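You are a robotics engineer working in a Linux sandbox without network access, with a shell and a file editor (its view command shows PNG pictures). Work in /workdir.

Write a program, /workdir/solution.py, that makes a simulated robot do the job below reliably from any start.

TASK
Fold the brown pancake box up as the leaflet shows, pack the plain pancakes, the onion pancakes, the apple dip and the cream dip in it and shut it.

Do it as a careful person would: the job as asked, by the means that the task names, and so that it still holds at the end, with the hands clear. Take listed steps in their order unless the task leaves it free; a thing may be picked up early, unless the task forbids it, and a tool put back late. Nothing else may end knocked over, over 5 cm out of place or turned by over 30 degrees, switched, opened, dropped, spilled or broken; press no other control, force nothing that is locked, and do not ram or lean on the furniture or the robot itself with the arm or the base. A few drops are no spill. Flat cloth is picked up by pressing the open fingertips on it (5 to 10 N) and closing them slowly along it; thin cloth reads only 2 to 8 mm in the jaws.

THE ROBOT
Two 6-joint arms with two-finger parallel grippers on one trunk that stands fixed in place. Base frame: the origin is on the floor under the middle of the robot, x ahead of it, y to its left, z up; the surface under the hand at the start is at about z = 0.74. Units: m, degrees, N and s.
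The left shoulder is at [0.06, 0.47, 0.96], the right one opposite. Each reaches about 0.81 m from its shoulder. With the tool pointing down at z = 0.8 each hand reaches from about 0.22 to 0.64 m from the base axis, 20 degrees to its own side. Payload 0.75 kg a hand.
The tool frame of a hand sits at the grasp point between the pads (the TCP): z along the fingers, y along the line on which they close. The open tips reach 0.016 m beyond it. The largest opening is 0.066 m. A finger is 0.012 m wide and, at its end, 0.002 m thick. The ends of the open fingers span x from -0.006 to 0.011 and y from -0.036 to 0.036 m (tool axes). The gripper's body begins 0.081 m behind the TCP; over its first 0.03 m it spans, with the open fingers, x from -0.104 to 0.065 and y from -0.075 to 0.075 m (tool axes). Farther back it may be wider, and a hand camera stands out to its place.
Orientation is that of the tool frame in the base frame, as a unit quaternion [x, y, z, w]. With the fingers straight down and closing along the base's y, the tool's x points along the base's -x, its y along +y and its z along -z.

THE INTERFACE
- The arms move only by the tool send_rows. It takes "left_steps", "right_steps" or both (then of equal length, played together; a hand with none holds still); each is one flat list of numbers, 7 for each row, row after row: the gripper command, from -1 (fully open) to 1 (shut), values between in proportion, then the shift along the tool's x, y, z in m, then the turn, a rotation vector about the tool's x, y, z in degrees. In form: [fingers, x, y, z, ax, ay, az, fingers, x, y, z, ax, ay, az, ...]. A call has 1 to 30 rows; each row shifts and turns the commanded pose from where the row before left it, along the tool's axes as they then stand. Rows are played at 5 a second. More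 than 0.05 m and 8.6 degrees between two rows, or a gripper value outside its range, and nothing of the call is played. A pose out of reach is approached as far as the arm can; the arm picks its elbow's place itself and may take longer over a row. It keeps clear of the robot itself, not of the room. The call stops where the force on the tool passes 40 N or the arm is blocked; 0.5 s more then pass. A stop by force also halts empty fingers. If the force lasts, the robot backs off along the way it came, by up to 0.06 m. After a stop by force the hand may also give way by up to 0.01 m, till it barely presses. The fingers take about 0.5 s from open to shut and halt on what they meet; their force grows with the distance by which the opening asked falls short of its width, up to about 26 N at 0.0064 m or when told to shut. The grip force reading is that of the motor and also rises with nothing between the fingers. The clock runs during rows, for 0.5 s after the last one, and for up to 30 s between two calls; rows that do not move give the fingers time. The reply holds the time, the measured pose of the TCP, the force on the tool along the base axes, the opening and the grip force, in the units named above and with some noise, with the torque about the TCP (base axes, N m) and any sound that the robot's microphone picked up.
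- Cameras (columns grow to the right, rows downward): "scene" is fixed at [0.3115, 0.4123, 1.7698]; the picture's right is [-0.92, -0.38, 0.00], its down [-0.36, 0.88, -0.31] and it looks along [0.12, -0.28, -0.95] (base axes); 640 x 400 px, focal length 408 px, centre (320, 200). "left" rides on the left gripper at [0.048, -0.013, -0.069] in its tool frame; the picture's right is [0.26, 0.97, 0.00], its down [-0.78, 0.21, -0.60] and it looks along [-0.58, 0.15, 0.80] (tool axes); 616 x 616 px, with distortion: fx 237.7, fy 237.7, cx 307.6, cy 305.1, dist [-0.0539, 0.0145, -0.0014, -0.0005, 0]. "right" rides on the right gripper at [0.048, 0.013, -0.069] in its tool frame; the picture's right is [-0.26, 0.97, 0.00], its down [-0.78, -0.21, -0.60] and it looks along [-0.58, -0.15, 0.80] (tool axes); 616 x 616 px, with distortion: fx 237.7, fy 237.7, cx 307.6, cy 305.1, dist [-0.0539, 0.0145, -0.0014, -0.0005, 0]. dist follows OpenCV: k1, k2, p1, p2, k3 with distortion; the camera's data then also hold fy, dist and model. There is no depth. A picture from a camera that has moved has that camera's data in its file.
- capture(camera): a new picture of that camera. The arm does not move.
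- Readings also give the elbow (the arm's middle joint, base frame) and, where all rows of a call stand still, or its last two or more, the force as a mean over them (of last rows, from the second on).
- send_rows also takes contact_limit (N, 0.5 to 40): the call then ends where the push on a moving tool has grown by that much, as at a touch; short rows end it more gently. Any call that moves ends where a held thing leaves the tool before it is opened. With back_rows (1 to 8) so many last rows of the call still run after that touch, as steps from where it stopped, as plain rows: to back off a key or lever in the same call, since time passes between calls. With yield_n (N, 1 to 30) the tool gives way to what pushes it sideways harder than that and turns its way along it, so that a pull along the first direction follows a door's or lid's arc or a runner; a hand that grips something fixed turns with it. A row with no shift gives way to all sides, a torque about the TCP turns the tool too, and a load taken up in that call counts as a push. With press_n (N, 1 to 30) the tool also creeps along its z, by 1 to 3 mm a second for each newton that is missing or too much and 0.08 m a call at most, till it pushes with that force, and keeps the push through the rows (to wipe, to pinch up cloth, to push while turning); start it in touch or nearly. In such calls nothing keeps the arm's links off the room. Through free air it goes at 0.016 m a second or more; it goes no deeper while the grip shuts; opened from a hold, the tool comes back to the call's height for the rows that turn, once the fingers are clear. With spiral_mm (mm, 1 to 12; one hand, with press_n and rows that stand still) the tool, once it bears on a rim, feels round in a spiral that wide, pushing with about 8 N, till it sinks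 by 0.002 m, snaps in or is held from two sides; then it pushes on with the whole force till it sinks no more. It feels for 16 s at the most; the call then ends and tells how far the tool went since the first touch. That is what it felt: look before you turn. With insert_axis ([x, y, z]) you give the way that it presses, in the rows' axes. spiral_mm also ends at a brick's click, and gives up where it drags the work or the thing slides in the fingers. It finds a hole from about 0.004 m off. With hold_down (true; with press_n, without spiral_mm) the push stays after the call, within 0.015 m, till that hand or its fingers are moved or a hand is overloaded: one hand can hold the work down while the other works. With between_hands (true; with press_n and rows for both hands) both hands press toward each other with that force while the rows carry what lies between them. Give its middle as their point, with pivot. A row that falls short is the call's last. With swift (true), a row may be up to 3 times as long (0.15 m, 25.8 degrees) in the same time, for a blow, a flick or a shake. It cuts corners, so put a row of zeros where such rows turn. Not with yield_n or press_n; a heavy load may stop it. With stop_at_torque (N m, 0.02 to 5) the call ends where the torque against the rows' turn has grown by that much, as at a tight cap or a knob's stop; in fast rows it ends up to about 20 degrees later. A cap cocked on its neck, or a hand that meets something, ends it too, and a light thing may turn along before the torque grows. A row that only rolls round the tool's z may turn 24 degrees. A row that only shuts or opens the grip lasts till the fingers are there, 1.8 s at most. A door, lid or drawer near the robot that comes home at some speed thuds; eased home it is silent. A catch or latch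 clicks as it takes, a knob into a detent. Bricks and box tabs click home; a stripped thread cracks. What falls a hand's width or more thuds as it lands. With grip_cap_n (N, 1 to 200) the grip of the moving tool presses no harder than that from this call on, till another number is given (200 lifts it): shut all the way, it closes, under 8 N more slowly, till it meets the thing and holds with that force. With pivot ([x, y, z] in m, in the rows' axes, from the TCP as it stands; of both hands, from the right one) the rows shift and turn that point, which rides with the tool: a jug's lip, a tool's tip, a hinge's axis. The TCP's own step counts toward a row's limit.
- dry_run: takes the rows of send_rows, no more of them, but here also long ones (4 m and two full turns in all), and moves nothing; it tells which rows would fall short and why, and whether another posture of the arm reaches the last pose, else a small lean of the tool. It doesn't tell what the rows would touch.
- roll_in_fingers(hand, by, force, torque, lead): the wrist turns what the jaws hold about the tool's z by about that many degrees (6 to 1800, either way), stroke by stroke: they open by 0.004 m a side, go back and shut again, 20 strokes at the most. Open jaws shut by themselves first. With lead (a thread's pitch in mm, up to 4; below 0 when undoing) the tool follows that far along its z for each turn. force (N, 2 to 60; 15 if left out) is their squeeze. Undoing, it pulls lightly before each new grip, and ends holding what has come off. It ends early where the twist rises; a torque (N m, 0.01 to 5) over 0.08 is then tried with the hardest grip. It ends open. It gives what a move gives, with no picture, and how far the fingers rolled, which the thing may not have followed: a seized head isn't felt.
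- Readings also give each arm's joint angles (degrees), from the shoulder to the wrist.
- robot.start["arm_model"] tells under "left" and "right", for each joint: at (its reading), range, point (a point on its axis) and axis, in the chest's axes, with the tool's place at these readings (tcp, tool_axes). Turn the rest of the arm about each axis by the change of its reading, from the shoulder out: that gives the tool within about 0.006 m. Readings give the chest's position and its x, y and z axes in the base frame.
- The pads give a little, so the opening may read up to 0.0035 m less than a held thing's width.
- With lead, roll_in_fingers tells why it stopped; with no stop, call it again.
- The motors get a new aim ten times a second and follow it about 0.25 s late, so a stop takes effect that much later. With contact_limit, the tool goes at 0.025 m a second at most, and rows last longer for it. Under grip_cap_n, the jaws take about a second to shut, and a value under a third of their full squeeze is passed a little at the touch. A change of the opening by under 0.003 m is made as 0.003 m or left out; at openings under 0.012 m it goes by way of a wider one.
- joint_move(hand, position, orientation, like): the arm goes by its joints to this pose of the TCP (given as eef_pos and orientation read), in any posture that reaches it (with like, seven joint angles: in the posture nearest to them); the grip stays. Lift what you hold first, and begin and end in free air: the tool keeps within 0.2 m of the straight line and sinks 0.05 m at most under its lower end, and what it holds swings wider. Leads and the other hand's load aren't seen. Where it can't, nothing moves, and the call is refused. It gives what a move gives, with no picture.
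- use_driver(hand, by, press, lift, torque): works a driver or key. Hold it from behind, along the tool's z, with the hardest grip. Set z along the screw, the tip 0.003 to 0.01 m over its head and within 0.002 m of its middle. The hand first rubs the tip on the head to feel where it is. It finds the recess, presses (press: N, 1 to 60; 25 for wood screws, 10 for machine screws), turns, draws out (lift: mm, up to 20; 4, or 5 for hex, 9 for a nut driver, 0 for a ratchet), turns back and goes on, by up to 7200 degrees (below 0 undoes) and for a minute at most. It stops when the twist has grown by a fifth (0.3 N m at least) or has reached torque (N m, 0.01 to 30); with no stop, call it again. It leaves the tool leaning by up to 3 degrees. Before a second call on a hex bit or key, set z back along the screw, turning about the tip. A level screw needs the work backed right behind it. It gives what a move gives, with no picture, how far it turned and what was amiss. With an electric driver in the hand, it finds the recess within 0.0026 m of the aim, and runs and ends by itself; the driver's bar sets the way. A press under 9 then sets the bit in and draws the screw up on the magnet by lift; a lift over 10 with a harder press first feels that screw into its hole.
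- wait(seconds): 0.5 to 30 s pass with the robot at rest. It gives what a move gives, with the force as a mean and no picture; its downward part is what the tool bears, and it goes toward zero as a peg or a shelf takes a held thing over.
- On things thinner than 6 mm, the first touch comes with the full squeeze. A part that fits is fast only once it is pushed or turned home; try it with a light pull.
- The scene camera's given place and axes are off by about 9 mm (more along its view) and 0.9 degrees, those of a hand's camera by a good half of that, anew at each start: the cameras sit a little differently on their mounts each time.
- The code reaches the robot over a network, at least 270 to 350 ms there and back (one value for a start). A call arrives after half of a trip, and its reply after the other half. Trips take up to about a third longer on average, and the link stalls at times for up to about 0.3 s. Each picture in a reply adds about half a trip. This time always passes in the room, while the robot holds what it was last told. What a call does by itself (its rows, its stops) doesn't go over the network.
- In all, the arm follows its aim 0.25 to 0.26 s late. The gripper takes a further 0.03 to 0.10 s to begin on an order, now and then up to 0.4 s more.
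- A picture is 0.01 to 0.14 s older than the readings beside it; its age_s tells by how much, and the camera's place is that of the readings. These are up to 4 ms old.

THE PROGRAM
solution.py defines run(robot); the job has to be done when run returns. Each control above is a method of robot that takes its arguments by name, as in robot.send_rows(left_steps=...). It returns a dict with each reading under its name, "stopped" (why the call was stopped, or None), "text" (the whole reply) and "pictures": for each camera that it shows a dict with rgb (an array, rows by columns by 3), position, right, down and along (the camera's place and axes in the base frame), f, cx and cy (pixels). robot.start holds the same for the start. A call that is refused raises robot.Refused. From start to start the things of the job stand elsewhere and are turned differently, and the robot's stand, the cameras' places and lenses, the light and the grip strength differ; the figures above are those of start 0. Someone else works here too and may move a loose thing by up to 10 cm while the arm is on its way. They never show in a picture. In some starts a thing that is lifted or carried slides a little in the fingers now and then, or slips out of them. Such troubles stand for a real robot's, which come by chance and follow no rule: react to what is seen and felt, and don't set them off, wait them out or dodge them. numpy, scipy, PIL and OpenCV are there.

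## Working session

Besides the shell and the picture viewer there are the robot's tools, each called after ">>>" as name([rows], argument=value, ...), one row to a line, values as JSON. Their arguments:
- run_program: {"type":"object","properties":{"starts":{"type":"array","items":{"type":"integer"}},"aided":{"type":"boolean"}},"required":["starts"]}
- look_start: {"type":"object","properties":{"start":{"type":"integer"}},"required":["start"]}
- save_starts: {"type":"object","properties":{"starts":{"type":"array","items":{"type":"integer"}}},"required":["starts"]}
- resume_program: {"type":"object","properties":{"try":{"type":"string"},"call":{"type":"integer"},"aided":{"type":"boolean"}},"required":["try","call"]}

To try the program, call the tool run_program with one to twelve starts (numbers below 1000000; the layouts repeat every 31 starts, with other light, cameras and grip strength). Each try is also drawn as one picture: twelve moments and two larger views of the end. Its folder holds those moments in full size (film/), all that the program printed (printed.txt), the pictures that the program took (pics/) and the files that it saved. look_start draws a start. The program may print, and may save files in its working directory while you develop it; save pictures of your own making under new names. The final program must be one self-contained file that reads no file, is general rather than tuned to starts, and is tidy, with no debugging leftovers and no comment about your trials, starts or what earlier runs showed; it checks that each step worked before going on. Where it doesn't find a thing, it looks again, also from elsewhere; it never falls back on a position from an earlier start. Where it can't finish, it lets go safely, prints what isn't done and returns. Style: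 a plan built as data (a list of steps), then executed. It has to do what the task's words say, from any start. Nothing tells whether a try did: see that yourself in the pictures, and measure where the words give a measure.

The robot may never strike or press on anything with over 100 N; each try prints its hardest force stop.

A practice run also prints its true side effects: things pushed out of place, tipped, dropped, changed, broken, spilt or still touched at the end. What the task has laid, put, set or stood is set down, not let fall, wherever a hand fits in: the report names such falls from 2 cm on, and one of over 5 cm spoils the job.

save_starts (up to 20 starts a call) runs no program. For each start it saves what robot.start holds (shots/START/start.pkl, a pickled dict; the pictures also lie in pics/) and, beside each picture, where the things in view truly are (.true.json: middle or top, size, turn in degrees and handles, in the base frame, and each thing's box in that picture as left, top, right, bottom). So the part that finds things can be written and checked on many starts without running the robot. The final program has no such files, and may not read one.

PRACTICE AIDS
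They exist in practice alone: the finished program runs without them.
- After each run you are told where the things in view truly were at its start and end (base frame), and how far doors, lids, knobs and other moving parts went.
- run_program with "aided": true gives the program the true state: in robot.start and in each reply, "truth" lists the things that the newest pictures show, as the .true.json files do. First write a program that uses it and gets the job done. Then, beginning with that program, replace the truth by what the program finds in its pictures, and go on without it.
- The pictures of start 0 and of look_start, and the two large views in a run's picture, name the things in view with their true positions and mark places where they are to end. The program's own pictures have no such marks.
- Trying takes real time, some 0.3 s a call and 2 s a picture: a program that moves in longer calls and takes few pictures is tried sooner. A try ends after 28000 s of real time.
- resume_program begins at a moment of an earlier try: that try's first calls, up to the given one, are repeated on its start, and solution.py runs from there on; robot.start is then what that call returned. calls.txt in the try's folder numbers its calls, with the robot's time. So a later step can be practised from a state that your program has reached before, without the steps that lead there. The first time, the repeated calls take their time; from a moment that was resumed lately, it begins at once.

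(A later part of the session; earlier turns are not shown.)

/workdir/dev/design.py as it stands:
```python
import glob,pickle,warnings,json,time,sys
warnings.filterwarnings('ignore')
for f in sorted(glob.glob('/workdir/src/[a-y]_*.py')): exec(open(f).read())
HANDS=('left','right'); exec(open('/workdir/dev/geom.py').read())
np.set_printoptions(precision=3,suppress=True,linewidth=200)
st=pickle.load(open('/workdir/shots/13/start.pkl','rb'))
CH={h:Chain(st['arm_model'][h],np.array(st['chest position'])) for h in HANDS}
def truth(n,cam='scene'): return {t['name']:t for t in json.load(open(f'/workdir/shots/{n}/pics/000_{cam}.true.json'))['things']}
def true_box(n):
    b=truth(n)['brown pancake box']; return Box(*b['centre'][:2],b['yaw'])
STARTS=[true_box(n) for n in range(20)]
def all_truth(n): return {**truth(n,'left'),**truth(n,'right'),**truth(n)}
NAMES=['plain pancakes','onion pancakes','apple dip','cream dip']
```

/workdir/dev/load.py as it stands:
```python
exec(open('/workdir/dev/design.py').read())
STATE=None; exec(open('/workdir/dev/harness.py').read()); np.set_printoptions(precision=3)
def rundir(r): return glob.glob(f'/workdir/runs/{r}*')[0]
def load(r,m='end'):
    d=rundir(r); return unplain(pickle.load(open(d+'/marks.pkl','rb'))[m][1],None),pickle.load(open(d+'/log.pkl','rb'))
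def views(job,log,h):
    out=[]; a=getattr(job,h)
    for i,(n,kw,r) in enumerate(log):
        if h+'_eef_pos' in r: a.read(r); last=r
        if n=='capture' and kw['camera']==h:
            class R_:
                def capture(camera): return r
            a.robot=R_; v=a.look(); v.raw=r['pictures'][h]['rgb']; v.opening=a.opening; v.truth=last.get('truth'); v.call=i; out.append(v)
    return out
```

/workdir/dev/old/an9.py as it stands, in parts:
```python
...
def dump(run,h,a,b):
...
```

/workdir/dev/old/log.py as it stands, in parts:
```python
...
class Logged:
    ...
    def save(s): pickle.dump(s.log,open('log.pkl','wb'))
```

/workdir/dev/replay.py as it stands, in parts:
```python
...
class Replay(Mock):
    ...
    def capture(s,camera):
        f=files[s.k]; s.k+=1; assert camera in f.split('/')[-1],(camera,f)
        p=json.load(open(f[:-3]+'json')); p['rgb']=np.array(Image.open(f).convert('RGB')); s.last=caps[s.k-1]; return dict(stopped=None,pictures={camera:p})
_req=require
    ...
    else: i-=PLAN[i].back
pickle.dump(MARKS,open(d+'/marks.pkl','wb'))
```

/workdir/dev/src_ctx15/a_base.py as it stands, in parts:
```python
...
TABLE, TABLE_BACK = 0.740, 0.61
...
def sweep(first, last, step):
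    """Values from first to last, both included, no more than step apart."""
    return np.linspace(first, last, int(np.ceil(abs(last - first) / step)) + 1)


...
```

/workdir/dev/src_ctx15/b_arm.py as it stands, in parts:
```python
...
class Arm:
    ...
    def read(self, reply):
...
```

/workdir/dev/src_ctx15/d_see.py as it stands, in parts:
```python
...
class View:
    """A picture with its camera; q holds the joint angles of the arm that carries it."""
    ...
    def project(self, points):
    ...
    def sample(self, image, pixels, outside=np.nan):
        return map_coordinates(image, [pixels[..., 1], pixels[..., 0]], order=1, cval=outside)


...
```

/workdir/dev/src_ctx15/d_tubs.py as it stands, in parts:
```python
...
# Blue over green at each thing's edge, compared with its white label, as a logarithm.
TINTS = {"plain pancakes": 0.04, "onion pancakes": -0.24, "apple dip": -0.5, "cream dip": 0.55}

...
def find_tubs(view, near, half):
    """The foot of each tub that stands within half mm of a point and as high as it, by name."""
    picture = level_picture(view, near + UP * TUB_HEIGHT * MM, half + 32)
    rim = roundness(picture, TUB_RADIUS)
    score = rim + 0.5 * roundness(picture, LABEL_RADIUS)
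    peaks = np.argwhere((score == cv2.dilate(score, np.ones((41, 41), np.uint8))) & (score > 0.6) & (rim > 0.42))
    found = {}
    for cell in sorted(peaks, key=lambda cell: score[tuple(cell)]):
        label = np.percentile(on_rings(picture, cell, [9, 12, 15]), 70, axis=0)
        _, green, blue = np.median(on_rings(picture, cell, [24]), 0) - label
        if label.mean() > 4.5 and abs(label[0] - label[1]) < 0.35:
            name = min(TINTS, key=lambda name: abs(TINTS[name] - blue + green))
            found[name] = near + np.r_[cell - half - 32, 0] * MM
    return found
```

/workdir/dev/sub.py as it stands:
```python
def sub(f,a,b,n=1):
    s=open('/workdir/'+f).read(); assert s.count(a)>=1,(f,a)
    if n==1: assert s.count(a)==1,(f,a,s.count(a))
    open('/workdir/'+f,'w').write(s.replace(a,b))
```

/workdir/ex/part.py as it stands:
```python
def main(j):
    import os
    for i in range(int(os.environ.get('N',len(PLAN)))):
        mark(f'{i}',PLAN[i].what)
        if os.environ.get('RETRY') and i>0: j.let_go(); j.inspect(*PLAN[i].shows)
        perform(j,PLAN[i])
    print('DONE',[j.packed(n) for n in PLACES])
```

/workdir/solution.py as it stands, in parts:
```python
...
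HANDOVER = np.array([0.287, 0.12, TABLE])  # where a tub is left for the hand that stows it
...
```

View /workdir/pics/tubmont.png

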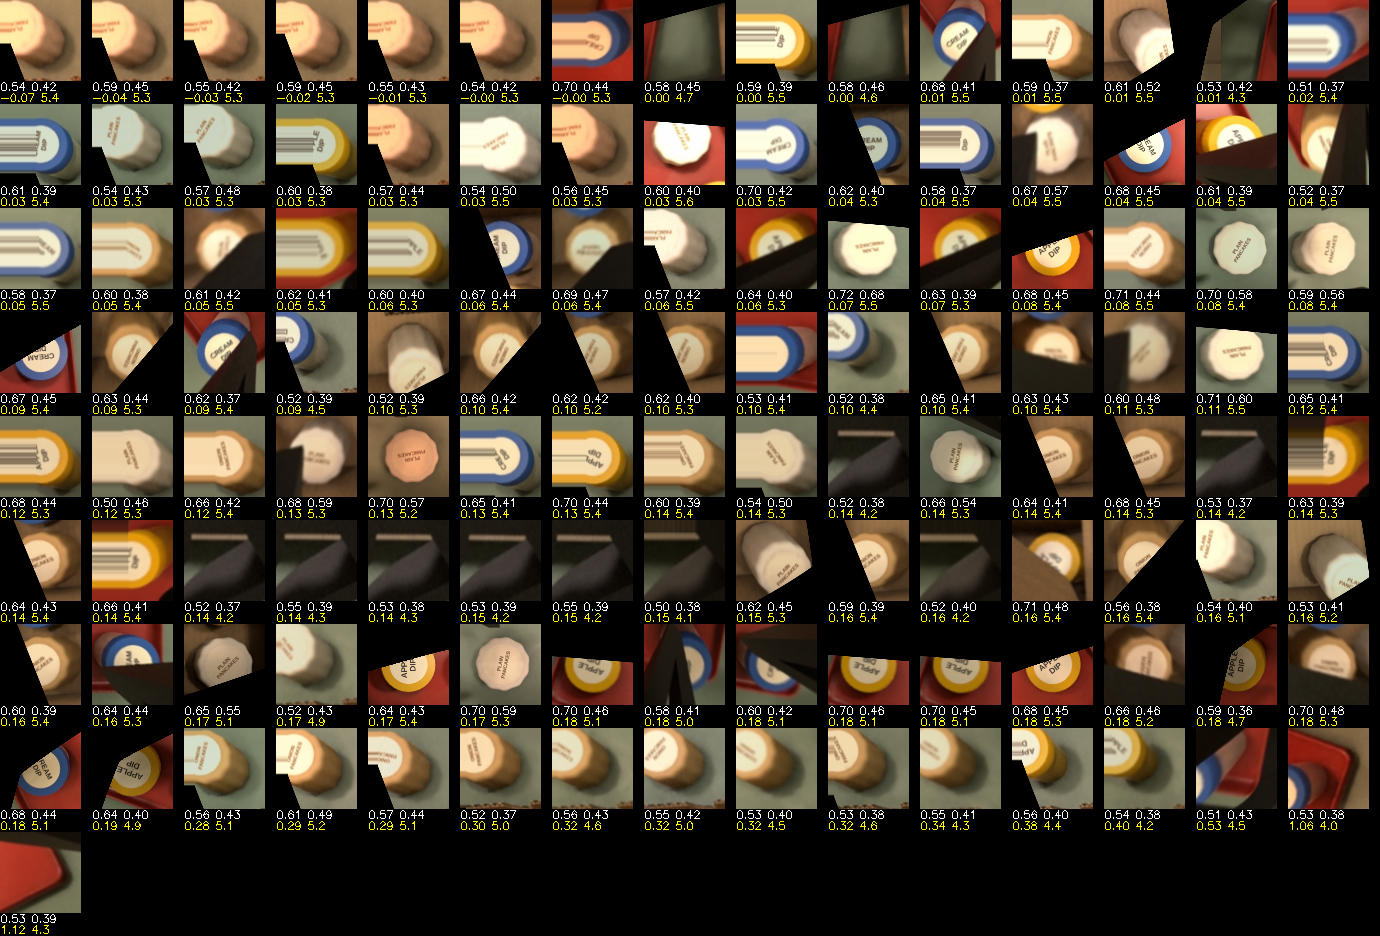

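```bash
cd /workdir && python3 - <<'EOF'
exec(open('/workdir/dev/sub.py').read())
sub('src/d_tubs.py','''    peaks = np.argwhere((score == cv2.dilate(score, np.ones((41, 41), np.uint8))) & (score > 0.6) & (rim > 0.42))
''','''    round_enough = (rim > 0.5) | ((rim > 0.42) & (score > 0.6))  # a white label may not show on white pancakes
    peaks = np.argwhere(round_enough & (score == cv2.dilate(score, np.ones((41, 41), np.uint8))))
''')
sub('src/d_tubs.py','''abs(label[0] - label[1]) < 0.35:''','''abs(label[0] - label[1]) < 0.65:''')
EOF
cat > dev/tubcast.py <<'EOF'
exec(open('/workdir/dev/load.py').read())
from PIL import Image
from multiprocessing import Pool
R=pickle.load(open('/tmp/tubstat.pkl','rb'))
for r in R: r['tint']=r['edge'][2]-r['edge'][1]; r['name']=min(TINTS,key=lambda n:abs(TINTS[n]-r['tint']))
G=[r for r in R if r['rim']>0.52 and r['dist']<0.2]
for n in TINTS:
    S=[r for r in G if r['name']==n]; print(n,len(S),'tint',np.percentile([r['tint'] for r in S],[0,2,50,98,100]).round(2),'rim',np.percentile([r['rim'] for r in S],[0,5,50]).round(2),'score',np.percentile([r['score'] for r in S],[0,5,50]).round(2))
poses={(f.split('/')[-1][:-4],it[0].split('/')[-1]):it for f in glob.glob('/tmp/tubset/*.pkl') for it in pickle.load(open(f,'rb'))}
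rng=np.random.default_rng(0); pick=[]
for n in TINTS:
    S=[r for r in G if r['name']==n and r['run']!='099_start113' and r['rim']>0.55]; pick+=[S[i] for i in rng.choice(len(S),24 if 'cake' in n else 10,replace=False)]
GAINS=[(1,1,1),(1.3,1,0.85),(0.8,1,1.2),(0.65,0.65,0.65),(1.25,1.25,1.25),(0.9,1.1,0.85),(1.15,0.92,1.1)]
def one(r):
    f,place,axes=poses[r['run'],r['f']]; p=json.load(open(f[:-3]+'json')); rgb=np.array(Image.open(f).convert('RGB')); out=[]
    for g in GAINS:
        p['rgb']=np.clip(rgb*np.array(g),0,255); v=View(p); v.place,v.axes=place,axes
        F=find_tubs(v,r['foot'],14); out.append('.' if r['name'] in F and np.linalg.norm(F[r['name']]-r['foot'])<0.003 else (list(F)[0][0] if F else '-'))
    return r['name'][:5]+' '+''.join(out)
with Pool(2) as P: O=P.map(one,pick)
print(Counter(O))
EOF
time OMP_NUM_THREADS=1 python3 dev/tubcast.py
```

```text
plain pancakes 58 tint [-0.01 -0.01  0.04  0.05  0.06] rim [0.54 0.57 0.74] score [0.59 0.69 0.82]
onion pancakes 44 tint [-0.33 -0.3  -0.26 -0.23 -0.23] rim [0.52 0.55 0.68] score [0.89 0.92 1.03]
apple dip 56 tint [-1.67 -1.64 -1.2  -0.44 -0.42] rim [0.52 0.58 0.78] score [0.8  0.93 1.18]
cream dip 44 tint [0.4  0.45 0.6  0.64 0.64] rim [0.53 0.55 0.72] score [0.84 0.87 1.11]
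Counter({'plain .......': 24, 'onion .......': 21, 'apple .......': 10, 'cream .......': 10, 'onion ....a..': 3})
real	0m10.776s
user	0m19.167s
sys	0m0.555s
```

```bash
cd /workdir && cat > dev/tubmont2.py <<'EOF'
import pickle,numpy as np,cv2
R=pickle.load(open('/tmp/tubstat.pkl','rb'))
for r in R: r['tint']=r['edge'][2]-r['edge'][1]
S=sorted([r for r in R if r['rim']>0.42 and r['score']>0.6 and (-0.75<r['tint']<-0.29 or -0.22<r['tint']<-0.02)],key=lambda r:r['tint'])
print(len(S)); S=S[::max(1,len(S)//75)]
C=15; W=np.zeros(((len(S)+C-1)//C*104,C*92,3),np.uint8)
for i,r in enumerate(S):
    y,x=i//C*104,i%C*92; W[y:y+81,x:x+81]=r['crop']
    cv2.putText(W,'%.2f %.2f'%(r['tint'],r['dist']),(x,y+90),0,0.36,(255,255,255)); cv2.putText(W,r['run'][9:]+' '+r['f'][:5],(x,y+101),0,0.36,(255,255,0))
cv2.imwrite('/workdir/pics/tubmont.png',W[...,::-1])
EOF
python3 dev/tubmont2.py
```

```text
92
```

View /workdir/pics/tubmont.png

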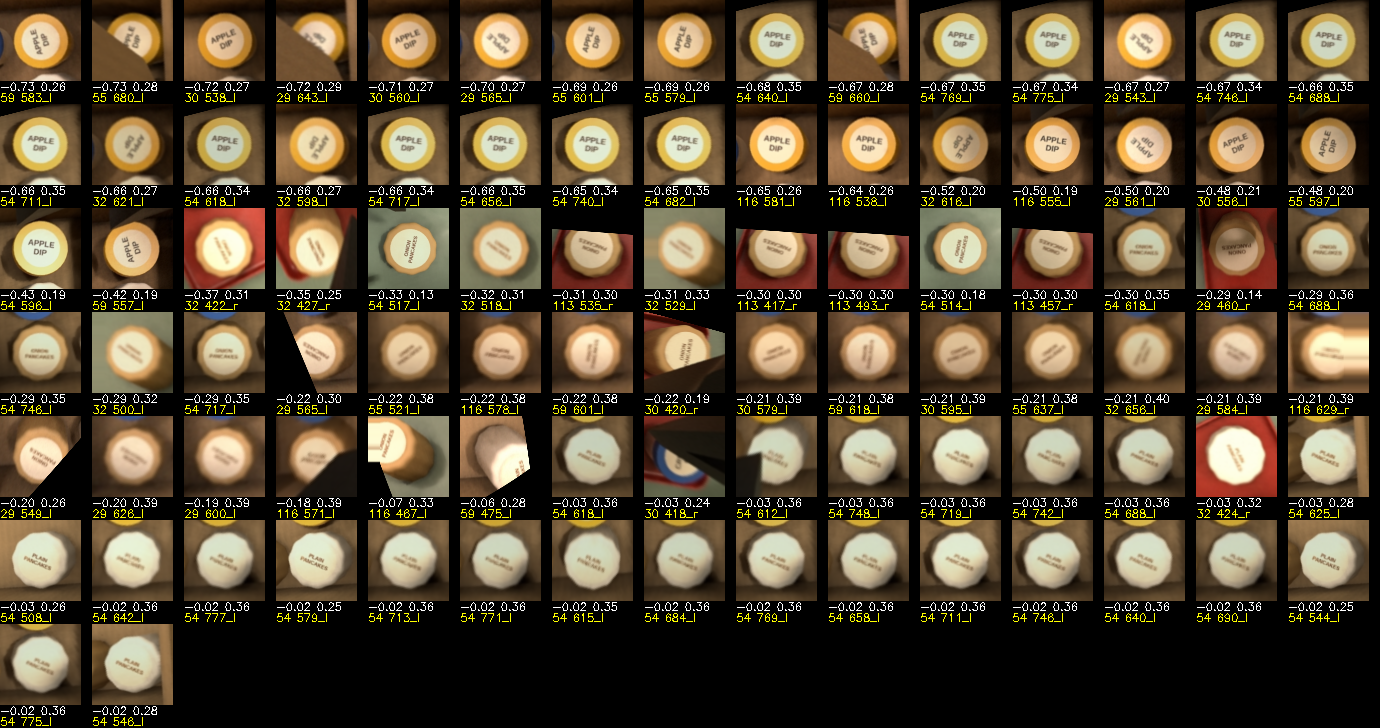

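```bash
cd /workdir && python3 - <<'EOF'
exec(open('/workdir/dev/sub.py').read())
sub('src/d_tubs.py','''"onion pancakes": -0.24, "apple dip": -0.5,''','''"onion pancakes": -0.26, "apple dip": -0.53,''')
s=open('dev/replay.py').read()
s=s.replace("p['rgb']=np.array(Image.open(f).convert('RGB'));","p['rgb']=np.clip(np.array(Image.open(f).convert('RGB'))*np.array(eval(os.environ.get('GAIN','1'))),0,255).astype(np.uint8);")
s=s.replace("pickle.dump(MARKS","if 'GAIN' not in os.environ: pickle.dump(MARKS")
open('dev/replay.py','w').write(s)
EOF
export OMP_NUM_THREADS=1 FAST=1; time (
( GAIN='(1.3,1,0.85)' python3 dev/replay.py 099_start116 38 > /tmp/g1.txt 2>&1;  GAIN='0.65' python3 dev/replay.py 099_start116 38 > /tmp/g3.txt 2>&1 ) &
( GAIN='(0.8,1,1.2)' python3 dev/replay.py 099_start116 38 > /tmp/g2.txt 2>&1;  GAIN='1.25' python3 dev/replay.py 099_start116 38 > /tmp/g4.txt 2>&1 ) ; wait ); for i in 1 2 3 4; do echo "--- $i"; grep -E "agree \[|twist|Could|Error" /tmp/g$i.txt | cut -c1-150; grep "fit" /tmp/g$i.txt | sed -E 's/.*\] +([0-9]+) agree ([0-9.]+).*/\1:\2/' | tr '\n' ' '; tail -1 /tmp/g$i.txt | cut -c1-200; done
```

```text
--- 1
left agree [0.996 0.995 0.995 1.    0.984 1.    0.996 0.992] box 0.39336437272374675 0.14111581121758493 -59.15543721249474
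right agree [0.996 0.996 0.997 0.984 0.981 0.996] box 0.41743401373056727 0.1396395151251206 -59.15923001426497
twist 0.0037928017702313355 shift [-24.029   1.453   0.   ]
98:0.99 479:1.00 217:0.99 45:0.97 203:1.00 68:1.00 194:0.99 168:0.98 202:1.00 191:0.95 196:0.99 219:0.99 209:0.99 176:0.91 214:0.97 41:1.00 205:0.96 223:0.98 153:0.95 150:0.92 155:0.95 152:0.91 147:0.95 161:0.91 153:0.91 407:0.99 408:0.99 362:0.97 316:0.95 367:0.97 309:0.92 370:0.95 346:0.98 == 38 take the hands away last capture 639
--- 2
left agree [0.996 1.    1.    1.    0.992 1.    0.996 0.996] box 0.39329709657442696 0.1411161813774 -59.156127538030276
right agree [0.996 0.996 1.    0.996 0.982 1.   ] box 0.41765087155049985 0.13972339524533606 -59.14121115586309
twist -0.01491638216718627 shift [-24.512   1.486   0.   ]
99:0.99 469:1.00 214:1.00 44:0.98 198:1.00 63:1.00 193:1.00 163:0.98 179:1.00 170:0.97 174:0.98 198:0.99 188:0.99 150:0.76 205:0.97 41:1.00 194:0.96 212:0.98 140:0.94 130:0.83 147:0.87 149:0.86 141:0.93 147:0.86 149:0.92 397:0.99 394:0.99 347:0.97 276:0.98 352:0.97 308:0.94 362:0.95 286:0.86 == 38 take the hands away last capture 639
--- 3
left agree [0.996 0.991 1.    1.    0.984 1.    0.996 0.996] box 0.3933149610963121 0.141133057251668 -59.157884136843876
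right agree [0.996 0.996 0.997 0.988 0.981 0.996] box 0.41761406694501346 0.13977271758704027 -59.13805010275979
twist -0.01983403408408435 shift [-24.51    1.484   0.   ]
AssertionError: ('scene', '/workdir/runs/099_start116/pics/415_right.png')
98:0.99 455:1.00 197:1.00 31:0.98 190:1.00 62:1.00 179:0.99 145:0.98 119:1.00 95:0.97 95:0.98 110:1.00 92:0.99 34:0.82 129:0.97 26:1.00 142:0.96 115:0.98 38:0.60 12:0.36 11:0.36 AssertionError: ('scene', '/workdir/runs/099_start116/pics/415_right.png')
--- 4
left agree [0.996 0.991 1.    1.    0.984 1.    0.996 0.996] box 0.39331755907518406 0.14112142429193217 -59.15844879169071
right agree [0.996 0.996 0.997 0.988 0.981 0.996] box 0.41754798737548926 0.13970625225952124 -59.14365709339235
twist -0.014791698298360245 shift [-24.388   1.508   0.   ]
AssertionError: ('right', '/workdir/runs/099_start116/pics/467_left.png')
98:0.99 478:1.00 222:1.00 50:0.97 204:0.99 71:1.00 199:1.00 171:0.98 203:1.00 200:0.96 206:0.98 215:0.99 215:0.99 193:0.94 222:0.97 42:1.00 205:0.95 224:0.98 157:0.97 158:0.93 159:0.96 AssertionError: ('right', '/workdir/runs/099_start116/pics/467_left.png')
real	1m52.727s
user	3m38.053s
sys	0m1.895s
```

```bash
cd /workdir && grep -v "^  fit" /tmp/g4.txt | grep -B12 Traceback | cut -c1-260; grep -B8 Traceback /tmp/g3.txt | cut -c1-200; python3 - <<'EOF'
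exec(open('/workdir/dev/load.py').read())
for n in (116,113,54,55,32,59,29,30,1,308,306):
    s=pickle.load(open(f'/workdir/shots/{n}/start.pkl','rb')); o=[]
    for cam in ('left','right'):
        v=View(s['pictures'][cam]); px=v.project(np.stack(np.meshgrid(sweep(0.26, 0.6, 0.01), sweep(-0.25, 0.65, 0.01), TABLE), -1)); l=v.sample(v.light,px,0); o.append(round(float(np.percentile(l[l>0],80))))
    print(n,o)
EOF
```

```text
== 25 press the right tabs home last capture 292
== 26 turn the box back last capture 292
== 27 pack the plain pancakes last capture 362
tubs {'plain pancakes': array([ 0.442, -0.317,  0.744]), 'cream dip': array([ 0.519, -0.261,  0.744]), 'apple dip': array([ 0.394, -0.254,  0.744])}
spot plain pancakes [ 0.442 -0.32   0.744] 3
spot plain pancakes [ 0.442 -0.319  0.744] 1
spot plain pancakes [0.287 0.125 0.74 ] 5
spot plain pancakes [0.287 0.125 0.74 ] 0
in box {'cream dip': array([468.59 ,  64.811]), 'apple dip': array([454.342, -59.571]), 'plain pancakes': array([-35.845,  38.146])}
== 28 pack the onion pancakes last capture 396
tubs {'cream dip': array([ 0.52 , -0.261,  0.744]), 'apple dip': array([ 0.394, -0.254,  0.744]), 'plain pancakes': array([0.463, 0.241, 0.743]), 'onion pancakes': array([ 0.47 , -0.197,  0.744])}
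spot onion pancakes [ 0.469 -0.197  0.744] 1
Traceback (most recent call last):
== 23 raise the right outer wall last capture 292
== 24 roll the right inner wall down last capture 292
== 25 press the right tabs home last capture 292
== 26 turn the box back last capture 292
  fit [-1.   1.1 -0.1] 38 agree 0.60
  fit [ 3.2  5.6 -3. ] 12 agree 0.36 lid 0
scan lid 15
  fit [3.9 7.4 0.6] 11 agree 0.36 lid 17
Traceback (most recent call last):
116 [136, 154]
113 [127, 116]
54 [131, 156]
55 [112, 119]
32 [114, 154]
59 [139, 135]
29 [148, 120]
30 [118, 110]
1 [107, 112]
308 [118, 109]
306 [148, 151]
```

```bash
cd /workdir && python3 - <<'EOF'
exec(open('/workdir/dev/load.py').read())
from PIL import Image
for f,place,axes in pickle.load(open('/tmp/tubset/099_start113.pkl','rb')):
    if f.split('/')[-1][:3] in ('439','475','513','515','553'):
        p=json.load(open(f[:-3]+'json')); p['rgb']=np.array(Image.open(f).convert('RGB')); v=View(p); v.place,v.axes=place,axes
        print(f[-12:],find_tubs(v,HANDOVER,120))
EOF
rm -rf dev/src_ctx15; cp -r src dev/src_ctx15; FAST=1 T=1 python3 dev/mock.py ex/part.py 9 | tail -1; ./fin.py; grep -n "say(\|# dev\|truth\|open(" solution.py; awk 'length>120' solution.py | head; md5sum solution.py
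```

```text
439_left.png {'plain pancakes': array([0.286, 0.121, 0.74 ])}
475_left.png {'plain pancakes': array([0.286, 0.12 , 0.74 ])}
513_left.png {'plain pancakes': array([0.286, 0.12 , 0.74 ])}
515_left.png {'plain pancakes': array([0.286, 0.121, 0.74 ])}
553_left.png {'plain pancakes': array([0.287, 0.12 , 0.74 ])}
DONE [np.True_, np.True_, np.True_, np.True_]
1659 lines
03ba477b931104b7ae33794301a363f9  solution.py
```

>>> run_program(starts=[144,130])

```text
start 144: the program ran to its end; ended at 1642 s after 624 calls; force stops 0; side effects: none; picture: runs/102_start144/film.png
truly, at the start (base frame, m): brown pancake box middle [0.308, 0.198, 0.741], turned -59.0 degrees; plain pancakes middle [0.443, -0.146, 0.757], turned -109.0 degrees; brown pancake box inside top [0.311, 0.2, 0.743], turned -59.0 degrees; onion pancakes middle [0.325, -0.191, 0.757], turned -109.0 degrees; apple dip middle [0.416, -0.223, 0.757], turned -109.0 degrees; cream dip middle [0.352, -0.114, 0.757], turned -109.0 degrees; small red tray middle [0.384, -0.168, 0.746], turned -109.0 degrees; brown pancake box front wall middle [0.222, 0.147, 0.741], turned to 0.0 degrees (shut 90.0, open 0.0); brown pancake box right outer wall middle [0.377, 0.082, 0.741], turned to 0.0 degrees (shut 90.0, open 0.0); brown pancake box back wall middle [0.394, 0.25, 0.741], turned to -0.0 degrees (shut 90.0, open 0.0); brown pancake box right front ear middle [0.289, 0.035, 0.741], turned to -0.0 degrees (shut 90.0, open 0.0); brown pancake box right wall top middle [0.395, 0.052, 0.741], turned to 0.0 degrees (shut 90.0, open 0.0); brown pancake box right back ear middle [0.46, 0.136, 0.741], turned to 0.0 degrees (shut 90.0, open 0.0); brown pancake box right inner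 wall middle [0.412, 0.023, 0.741], turned to 0.0 degrees (shut 90.0, open 0.0); brown pancake box left outer wall middle [0.239, 0.314, 0.741], turned to 0.0 degrees (shut 90.0, open 0.0); brown pancake box left front ear middle [0.156, 0.26, 0.741], turned to -0.0 degrees (shut 90.0, open 0.0)
truly, at the end (base frame, m): brown pancake box middle [0.426, 0.206, 0.741], turned -85.0 degrees; small red tray middle [0.384, -0.168, 0.746], turned -109.0 degrees; brown pancake box left wall top middle [0.416, 0.306, 0.804], turned to 93.9 degrees (shut 90.0, open 0.0); brown pancake box left outer wall middle [0.416, 0.31, 0.773], turned to 89.6 degrees (shut 90.0, open 0.0); brown pancake box left lid wing middle [0.417, 0.298, 0.778], turned to 89.7 degrees (shut 90.0, open 0.0); brown pancake box lid middle [0.426, 0.206, 0.802], turned to 90.8 degrees (shut 90.0, open 0.0); brown pancake box front wall middle [0.357, 0.2, 0.773], turned to 89.2 degrees (shut 90.0, open 0.0); brown pancake box right wall top middle [0.436, 0.107, 0.804], turned to 93.7 degrees (shut 90.0, open 0.0); brown pancake box right outer wall middle [0.436, 0.103, 0.773], turned to 89.6 degrees (shut 90.0, open 0.0); brown pancake box right inner wall middle [0.435, 0.111, 0.773], turned to 85.7 degrees (shut 90.0, open 0.0); brown pancake box back wall middle [0.494, 0.213, 0.773], turned to 91.1 degrees (shut 90.0, open 0.0)
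truly, parts that move: brown pancake box front wall turns from 90 (shut) to 0 (open) degrees: 0 at the start, 0 to 152.7 on the way, 89.2 at the end; brown pancake box right outer wall turns from 90 (shut) to 0 (open) degrees: 0 at the start, -2.9 to 90.4 on the way, 89.6 at the end; brown pancake box back wall turns from 90 (shut) to 0 (open) degrees: -0 at the start, -0.5 to 152.9 on the way, 91.1 at the end; brown pancake box right front ear turns from 90 (shut) to 0 (open) degrees: -0 at the start, -42.2 to 170.3 on the way, 89.6 at the end; brown pancake box right wall top turns from 90 (shut) to 0 (open) degrees: 0 at the start, -0.3 to 97.9 on the way, 93.7 at the end; brown pancake box right back ear turns from 90 (shut) to 0 (open) degrees: 0 at the start, -21.7 to 157.5 on the way, 89.6 at the end; brown pancake box right inner wall turns from 90 (shut) to 0 (open) degrees: 0 at the start, 0 to 112.2 on the way, 85.7 at the end; brown pancake box left outer wall turns from 90 (shut) to 0 (open) degrees: 0 at the start, -1 to 90.4 on the way, 89.6 at the end
The box is folded, packed and shut.

start 130: the program ran to its end; ended at 1634 s after 619 calls; force stops 0; side effects: none; picture: runs/102_start130/film.png
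truly, at the start (base frame, m): brown pancake box middle [0.304, 0.177, 0.741], turned -73.0 degrees; plain pancakes middle [0.456, -0.198, 0.757], turned -71.0 degrees; brown pancake box inside top [0.308, 0.178, 0.743], turned -73.0 degrees; onion pancakes middle [0.392, -0.307, 0.757], turned -71.0 degrees; apple dip middle [0.483, -0.276, 0.757], turned -71.0 degrees; cream dip middle [0.365, -0.23, 0.757], turned -71.0 degrees; small red tray middle [0.424, -0.253, 0.746], turned -71.0 degrees; brown pancake box right front ear middle [0.246, 0.023, 0.741], turned to -0.0 degrees (shut 90.0, open 0.0); brown pancake box right outer wall middle [0.343, 0.047, 0.741], turned to 0.0 degrees (shut 90.0, open 0.0); brown pancake box right wall top middle [0.353, 0.014, 0.741], turned to 0.0 degrees (shut 90.0, open 0.0); brown pancake box right inner wall middle [0.363, -0.019, 0.741], turned to 0.0 degrees (shut 90.0, open 0.0); brown pancake box front wall middle [0.208, 0.148, 0.741], turned to 0.0 degrees (shut 90.0, open 0.0); brown pancake box right back ear middle [0.437, 0.08, 0.741], turned to 0.0 degrees (shut 90.0, open 0.0); brown pancake box back wall middle [0.4, 0.206, 0.741], turned to -0.0 degrees (shut 90.0, open 0.0); brown pancake box left front ear middle [0.171, 0.274, 0.741], turned to -0.0 degrees (shut 90.0, open 0.0); brown pancake box right lid wing middle [0.53, 0.124, 0.741], turned to 0.0 degrees (shut 90.0, open 0.0)
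truly, at the end (base frame, m): brown pancake box middle [0.42, 0.203, 0.741], turned -87.0 degrees; small red tray middle [0.424, -0.253, 0.746], turned -71.0 degrees; brown pancake box left wall top middle [0.416, 0.303, 0.804], turned to 93.9 degrees (shut 90.0, open 0.0); brown pancake box left outer wall middle [0.416, 0.307, 0.773], turned to 89.6 degrees (shut 90.0, open 0.0); brown pancake box left lid wing middle [0.415, 0.296, 0.778], turned to 89.0 degrees (shut 90.0, open 0.0); brown pancake box left inner wall middle [0.416, 0.3, 0.773], turned to 85.4 degrees (shut 90.0, open 0.0); brown pancake box lid middle [0.421, 0.203, 0.802], turned to 90.9 degrees (shut 90.0, open 0.0); brown pancake box front wall middle [0.351, 0.2, 0.773], turned to 89.3 degrees (shut 90.0, open 0.0); brown pancake box right wall top middle [0.425, 0.103, 0.804], turned to 93.4 degrees (shut 90.0, open 0.0); brown pancake box right outer wall middle [0.425, 0.1, 0.773], turned to 89.6 degrees (shut 90.0, open 0.0); brown pancake box right inner wall middle [0.425, 0.107, 0.773], turned to 85.9 degrees (shut 90.0, open 0.0); brown pancake box right lid wing middle [0.424, 0.112, 0.779], turned to 92.5 degrees (shut 90.0, open 0.0); brown pancake box back wall middle [0.489, 0.206, 0.773], turned to 91.1 degrees (shut 90.0, open 0.0)
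truly, parts that move: brown pancake box right front ear turns from 90 (shut) to 0 (open) degrees: -0 at the start, -33 to 168.9 on the way, 89.6 at the end; brown pancake box right outer wall turns from 90 (shut) to 0 (open) degrees: 0 at the start, -3 to 90.5 on the way, 89.6 at the end; brown pancake box right wall top turns from 90 (shut) to 0 (open) degrees: 0 at the start, -0.3 to 97.5 on the way, 93.4 at the end; brown pancake box right inner wall turns from 90 (shut) to 0 (open) degrees: 0 at the start, 0 to 110.5 on the way, 85.9 at the end; brown pancake box front wall turns from 90 (shut) to 0 (open) degrees: 0 at the start, 0 to 150.3 on the way, 89.3 at the end; brown pancake box right back ear turns from 90 (shut) to 0 (open) degrees: 0 at the start, -27.5 to 158.7 on the way, 89.6 at the end; brown pancake box back wall turns from 90 (shut) to 0 (open) degrees: -0 at the start, -0.2 to 153.7 on the way, 91.1 at the end; brown pancake box left front ear turns from 90 (shut) to 0 (open) degrees: -0 at the start, -33 to 159.7 on the way, 89.6 at the end
The box is folded, packed and shut.
```

```bash
cd /workdir && cat > dev/ends.py <<'EOF'
# ends.py runs... : the last two film frames of each run side by side
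import sys,glob
from PIL import Image
rows=[]
for r in sys.argv[1:]:
    im=Image.open(glob.glob(f'/workdir/runs/{r}*')[0]+'/film.png'); rows.append(im.crop((0,400,1280,600)))
W=Image.new('RGB',(1280,200*len(rows)))
for i,r in enumerate(rows): W.paste(r,(0,200*i))
W.save('/workdir/pics/ends.png')
EOF
python3 dev/ends.py 099_start116 102_start144 102_start130
```

```text
(no output)
```

View /workdir/pics/ends.png

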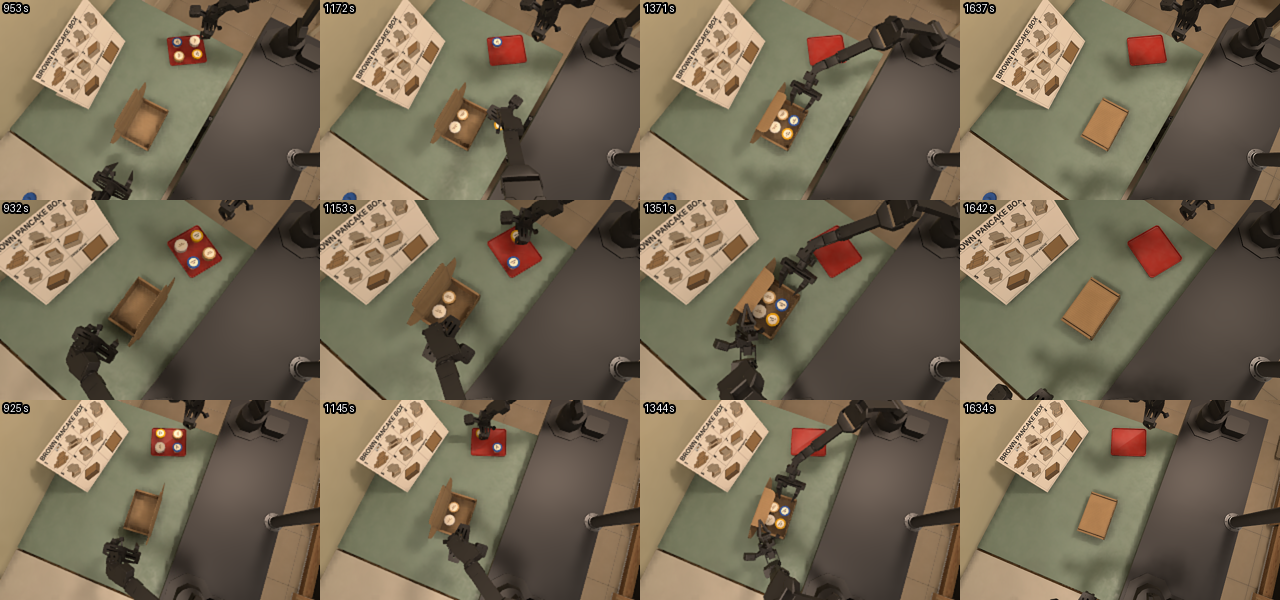

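>>> run_program(starts=[133,138,143])

```text
start 133: the program ran to its end; ended at 1583 s after 617 calls; force stops 0; side effects: none; picture: runs/103_start133/film.png
truly, at the start (base frame, m): brown pancake box middle [0.449, 0.344, 0.741], turned -56.0 degrees; plain pancakes middle [0.49, 0.004, 0.757], turned -4.0 degrees; brown pancake box inside top [0.453, 0.347, 0.743], turned -56.0 degrees; onion pancakes middle [0.565, -0.098, 0.757], turned -4.0 degrees; apple dip middle [0.572, -0.002, 0.757], turned -4.0 degrees; cream dip middle [0.483, -0.092, 0.757], turned -4.0 degrees; brown pancake box front wall middle [0.366, 0.289, 0.741], turned to 0.0 degrees (shut 90.0, open 0.0); brown pancake box right front ear middle [0.439, 0.18, 0.741], turned to -0.0 degrees (shut 90.0, open 0.0); brown pancake box left front ear middle [0.294, 0.399, 0.741], turned to -0.0 degrees (shut 90.0, open 0.0); brown pancake box right outer wall middle [0.524, 0.232, 0.741], turned to 0.0 degrees (shut 90.0, open 0.0); small red tray middle [0.528, -0.047, 0.746], turned -4.0 degrees; brown pancake box right wall top middle [0.543, 0.203, 0.741], turned to 0.0 degrees (shut 90.0, open 0.0); brown pancake box left outer wall middle [0.375, 0.457, 0.741], turned to 0.0 degrees (shut 90.0, open 0.0); brown pancake box right inner wall middle [0.562, 0.174, 0.741], turned to 0.0 degrees (shut 90.0, open 0.0); brown pancake box left wall top middle [0.355, 0.486, 0.741], turned to 0.0 degrees (shut 90.0, open 0.0); brown pancake box back wall middle [0.533, 0.4, 0.741], turned to -0.0 degrees (shut 90.0, open 0.0)
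truly, at the end (base frame, m): brown pancake box middle [0.426, 0.208, 0.741], turned -86.0 degrees; brown pancake box left wall top middle [0.419, 0.307, 0.804], turned to 94.0 degrees (shut 90.0, open 0.0); brown pancake box left outer wall middle [0.418, 0.311, 0.773], turned to 89.6 degrees (shut 90.0, open 0.0); brown pancake box left lid wing middle [0.419, 0.3, 0.778], turned to 89.0 degrees (shut 90.0, open 0.0); brown pancake box left inner wall middle [0.419, 0.304, 0.773], turned to 85.4 degrees (shut 90.0, open 0.0); small red tray middle [0.523, -0.058, 0.746], turned 1.0 degrees; brown pancake box lid middle [0.427, 0.208, 0.802], turned to 90.8 degrees (shut 90.0, open 0.0); brown pancake box front wall middle [0.357, 0.202, 0.773], turned to 89.2 degrees (shut 90.0, open 0.0); brown pancake box right wall top middle [0.434, 0.108, 0.804], turned to 93.4 degrees (shut 90.0, open 0.0); brown pancake box right outer wall middle [0.434, 0.104, 0.773], turned to 89.6 degrees (shut 90.0, open 0.0); brown pancake box right inner wall middle [0.433, 0.111, 0.773], turned to 86.0 degrees (shut 90.0, open 0.0); brown pancake box back wall middle [0.494, 0.213, 0.773], turned to 91.1 degrees (shut 90.0, open 0.0)
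truly, parts that move: brown pancake box front wall turns from 90 (shut) to 0 (open) degrees: 0 at the start, 0 to 151.2 on the way, 89.2 at the end; brown pancake box right front ear turns from 90 (shut) to 0 (open) degrees: -0 at the start, -36.1 to 170.4 on the way, 89.6 at the end; brown pancake box left front ear turns from 90 (shut) to 0 (open) degrees: -0 at the start, -17 to 159.3 on the way, 89.6 at the end; brown pancake box right outer wall turns from 90 (shut) to 0 (open) degrees: 0 at the start, -8.3 to 90.4 on the way, 89.6 at the end; brown pancake box right wall top turns from 90 (shut) to 0 (open) degrees: 0 at the start, -0.7 to 97.5 on the way, 93.4 at the end; brown pancake box left outer wall turns from 90 (shut) to 0 (open) degrees: 0 at the start, -0.8 to 90.6 on the way, 89.6 at the end; brown pancake box right inner wall turns from 90 (shut) to 0 (open) degrees: 0 at the start, 0 to 112 on the way, 86 at the end; brown pancake box left wall top turns from 90 (shut) to 0 (open) degrees: 0 at the start, -0.3 to 97.6 on the way, 94 at the end
The box is folded, packed and shut.

start 138: the program ran to its end; ended at 1591 s after 626 calls; force stops 0; side effects: none; picture: runs/103_start138/film.png
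truly, at the start (base frame, m): brown pancake box middle [0.439, 0.222, 0.741], turned -56.0 degrees; plain pancakes middle [0.362, -0.141, 0.757], turned 82.0 degrees; brown pancake box inside top [0.442, 0.224, 0.743], turned -56.0 degrees; onion pancakes middle [0.468, -0.073, 0.757], turned 82.0 degrees; apple dip middle [0.373, -0.06, 0.757], turned 82.0 degrees; cream dip middle [0.457, -0.154, 0.757], turned 82.0 degrees; brown pancake box front wall middle [0.356, 0.166, 0.741], turned to 0.0 degrees (shut 90.0, open 0.0); brown pancake box left front ear middle [0.283, 0.275, 0.741], turned to -0.0 degrees (shut 90.0, open 0.0); brown pancake box left outer wall middle [0.363, 0.334, 0.741], turned to 0.0 degrees (shut 90.0, open 0.0); brown pancake box right front ear middle [0.43, 0.058, 0.741], turned to -0.0 degrees (shut 90.0, open 0.0); brown pancake box right outer wall middle [0.514, 0.11, 0.741], turned to 0.0 degrees (shut 90.0, open 0.0); brown pancake box left wall top middle [0.343, 0.363, 0.741], turned to 0.0 degrees (shut 90.0, open 0.0); brown pancake box back wall middle [0.522, 0.278, 0.741], turned to -0.0 degrees (shut 90.0, open 0.0); brown pancake box right wall top middle [0.534, 0.081, 0.741], turned to 0.0 degrees (shut 90.0, open 0.0); brown pancake box left inner wall middle [0.324, 0.391, 0.741], turned to 0.0 degrees (shut 90.0, open 0.0); brown pancake box left back ear middle [0.447, 0.386, 0.741], turned to 0.0 degrees (shut 90.0, open 0.0)
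truly, at the end (base frame, m): brown pancake box middle [0.415, 0.209, 0.741], turned -87.0 degrees; small red tray middle [0.415, -0.107, 0.746], turned 82.0 degrees; brown pancake box left wall top middle [0.409, 0.309, 0.804], turned to 94.2 degrees (shut 90.0, open 0.0); brown pancake box left outer wall middle [0.409, 0.313, 0.773], turned to 89.6 degrees (shut 90.0, open 0.0); brown pancake box left lid wing middle [0.409, 0.301, 0.778], turned to 89.0 degrees (shut 90.0, open 0.0); brown pancake box lid middle [0.415, 0.209, 0.802], turned to 90.8 degrees (shut 90.0, open 0.0); brown pancake box front wall middle [0.345, 0.205, 0.773], turned to 89.2 degrees (shut 90.0, open 0.0); brown pancake box right wall top middle [0.421, 0.109, 0.804], turned to 93.7 degrees (shut 90.0, open 0.0); brown pancake box right outer wall middle [0.421, 0.106, 0.773], turned to 89.6 degrees (shut 90.0, open 0.0); brown pancake box back wall middle [0.483, 0.213, 0.773], turned to 91.2 degrees (shut 90.0, open 0.0); brown pancake box right inner wall middle [0.42, 0.113, 0.773], turned to 85.6 degrees (shut 90.0, open 0.0)
truly, parts that move: brown pancake box front wall turns from 90 (shut) to 0 (open) degrees: 0 at the start, 0 to 152.4 on the way, 89.2 at the end; brown pancake box left front ear turns from 90 (shut) to 0 (open) degrees: -0 at the start, -19.7 to 157.9 on the way, 89.6 at the end; brown pancake box left outer wall turns from 90 (shut) to 0 (open) degrees: 0 at the start, -0.2 to 90.7 on the way, 89.6 at the end; brown pancake box right front ear turns from 90 (shut) to 0 (open) degrees: -0 at the start, -41.1 to 165.8 on the way, 89.6 at the end; brown pancake box right outer wall turns from 90 (shut) to 0 (open) degrees: 0 at the start, -5.8 to 90.4 on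 the way, 89.6 at the end; brown pancake box left wall top turns from 90 (shut) to 0 (open) degrees: 0 at the start, -1.3 to 97.7 on the way, 94.2 at the end; brown pancake box back wall turns from 90 (shut) to 0 (open) degrees: -0 at the start, -0 to 151.6 on the way, 91.2 at the end; brown pancake box right wall top turns from 90 (shut) to 0 (open) degrees: 0 at the start, -1 to 98 on the way, 93.7 at the end
Could not pack the apple dip: the apple dip has been moved.
The box is folded, packed and shut.

start 143: the program ran to its end; ended at 1789 s after 714 calls; force stops 0; side effects: none; picture: runs/103_start143/film.png
truly, at the start (base frame, m): brown pancake box middle [0.376, 0.162, 0.741], turned -65.0 degrees; plain pancakes middle [0.459, -0.109, 0.757], turned -67.0 degrees; brown pancake box inside top [0.38, 0.164, 0.743], turned -65.0 degrees; onion pancakes middle [0.404, -0.222, 0.757], turned -67.0 degrees; apple dip middle [0.492, -0.184, 0.757], turned -67.0 degrees; cream dip middle [0.371, -0.147, 0.757], turned -67.0 degrees; brown pancake box back wall middle [0.467, 0.205, 0.741], turned to -0.0 degrees (shut 90.0, open 0.0); brown pancake box front wall middle [0.285, 0.121, 0.741], turned to 0.0 degrees (shut 90.0, open 0.0); brown pancake box left outer wall middle [0.319, 0.285, 0.741], turned to 0.0 degrees (shut 90.0, open 0.0); brown pancake box left back ear middle [0.411, 0.323, 0.741], turned to 0.0 degrees (shut 90.0, open 0.0); brown pancake box right outer wall middle [0.432, 0.04, 0.741], turned to 0.0 degrees (shut 90.0, open 0.0); brown pancake box left wall top middle [0.305, 0.317, 0.741], turned to 0.0 degrees (shut 90.0, open 0.0); brown pancake box left front ear middle [0.231, 0.24, 0.741], turned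 to -0.0 degrees (shut 90.0, open 0.0); brown pancake box right back ear middle [0.521, 0.085, 0.741], turned to 0.0 degrees (shut 90.0, open 0.0); brown pancake box right front ear middle [0.341, 0.002, 0.741], turned to -0.0 degrees (shut 90.0, open 0.0); brown pancake box right wall top middle [0.447, 0.008, 0.741], turned to 0.0 degrees (shut 90.0, open 0.0)
truly, at the end (base frame, m): brown pancake box middle [0.435, 0.213, 0.742], turned -85.0 degrees; small red tray middle [0.432, -0.166, 0.746], turned -67.0 degrees; brown pancake box left wall top middle [0.426, 0.313, 0.804], turned to 94.8 degrees (shut 90.0, open 0.0); brown pancake box left outer wall middle [0.426, 0.316, 0.773], turned to 89.6 degrees (shut 90.0, open 0.0); brown pancake box left lid wing middle [0.426, 0.305, 0.778], turned to 89.0 degrees (shut 90.0, open 0.0); brown pancake box left inner wall middle [0.426, 0.309, 0.773], turned to 84.5 degrees (shut 90.0, open 0.0); brown pancake box lid middle [0.435, 0.213, 0.802], turned to 90.8 degrees (shut 90.0, open 0.0); brown pancake box front wall middle [0.365, 0.207, 0.773], turned to 89.2 degrees (shut 90.0, open 0.0); brown pancake box right wall top middle [0.443, 0.113, 0.804], turned to 94.2 degrees (shut 90.0, open 0.0); brown pancake box right outer wall middle [0.443, 0.11, 0.773], turned to 89.6 degrees (shut 90.0, open 0.0); brown pancake box right inner wall middle [0.443, 0.117, 0.773], turned to 85.1 degrees (shut 90.0, open 0.0); brown pancake box right lid wing middle [0.442, 0.121, 0.778], turned to 90.9 degrees (shut 90.0, open 0.0); brown pancake box back wall middle [0.503, 0.218, 0.773], turned to 91.2 degrees (shut 90.0, open 0.0)
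truly, parts that move: brown pancake box back wall turns from 90 (shut) to 0 (open) degrees: -0 at the start, -0.1 to 154.3 on the way, 91.2 at the end; brown pancake box front wall turns from 90 (shut) to 0 (open) degrees: 0 at the start, 0 to 153.5 on the way, 89.2 at the end; brown pancake box left outer wall turns from 90 (shut) to 0 (open) degrees: 0 at the start, -0.1 to 90.5 on the way, 89.6 at the end; brown pancake box left back ear turns from 90 (shut) to 0 (open) degrees: 0 at the start, -49.3 to 156.8 on the way, 89.6 at the end; brown pancake box right outer wall turns from 90 (shut) to 0 (open) degrees: 0 at the start, -2.1 to 90.4 on the way, 89.6 at the end; brown pancake box left wall top turns from 90 (shut) to 0 (open) degrees: 0 at the start, -0.2 to 98.1 on the way, 94.8 at the end; brown pancake box left front ear turns from 90 (shut) to 0 (open) degrees: -0 at the start, -44.7 to 159 on the way, 89.6 at the end; brown pancake box right back ear turns from 90 (shut) to 0 (open) degrees: 0 at the start, -23.8 to 160.1 on the way, 89.6 at the end
Could not lift the left inner wall: the left inner slipped from the fingers.
Could not lift the left inner wall: the left inner slipped from the fingers.
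The box is folded, packed and shut.
```

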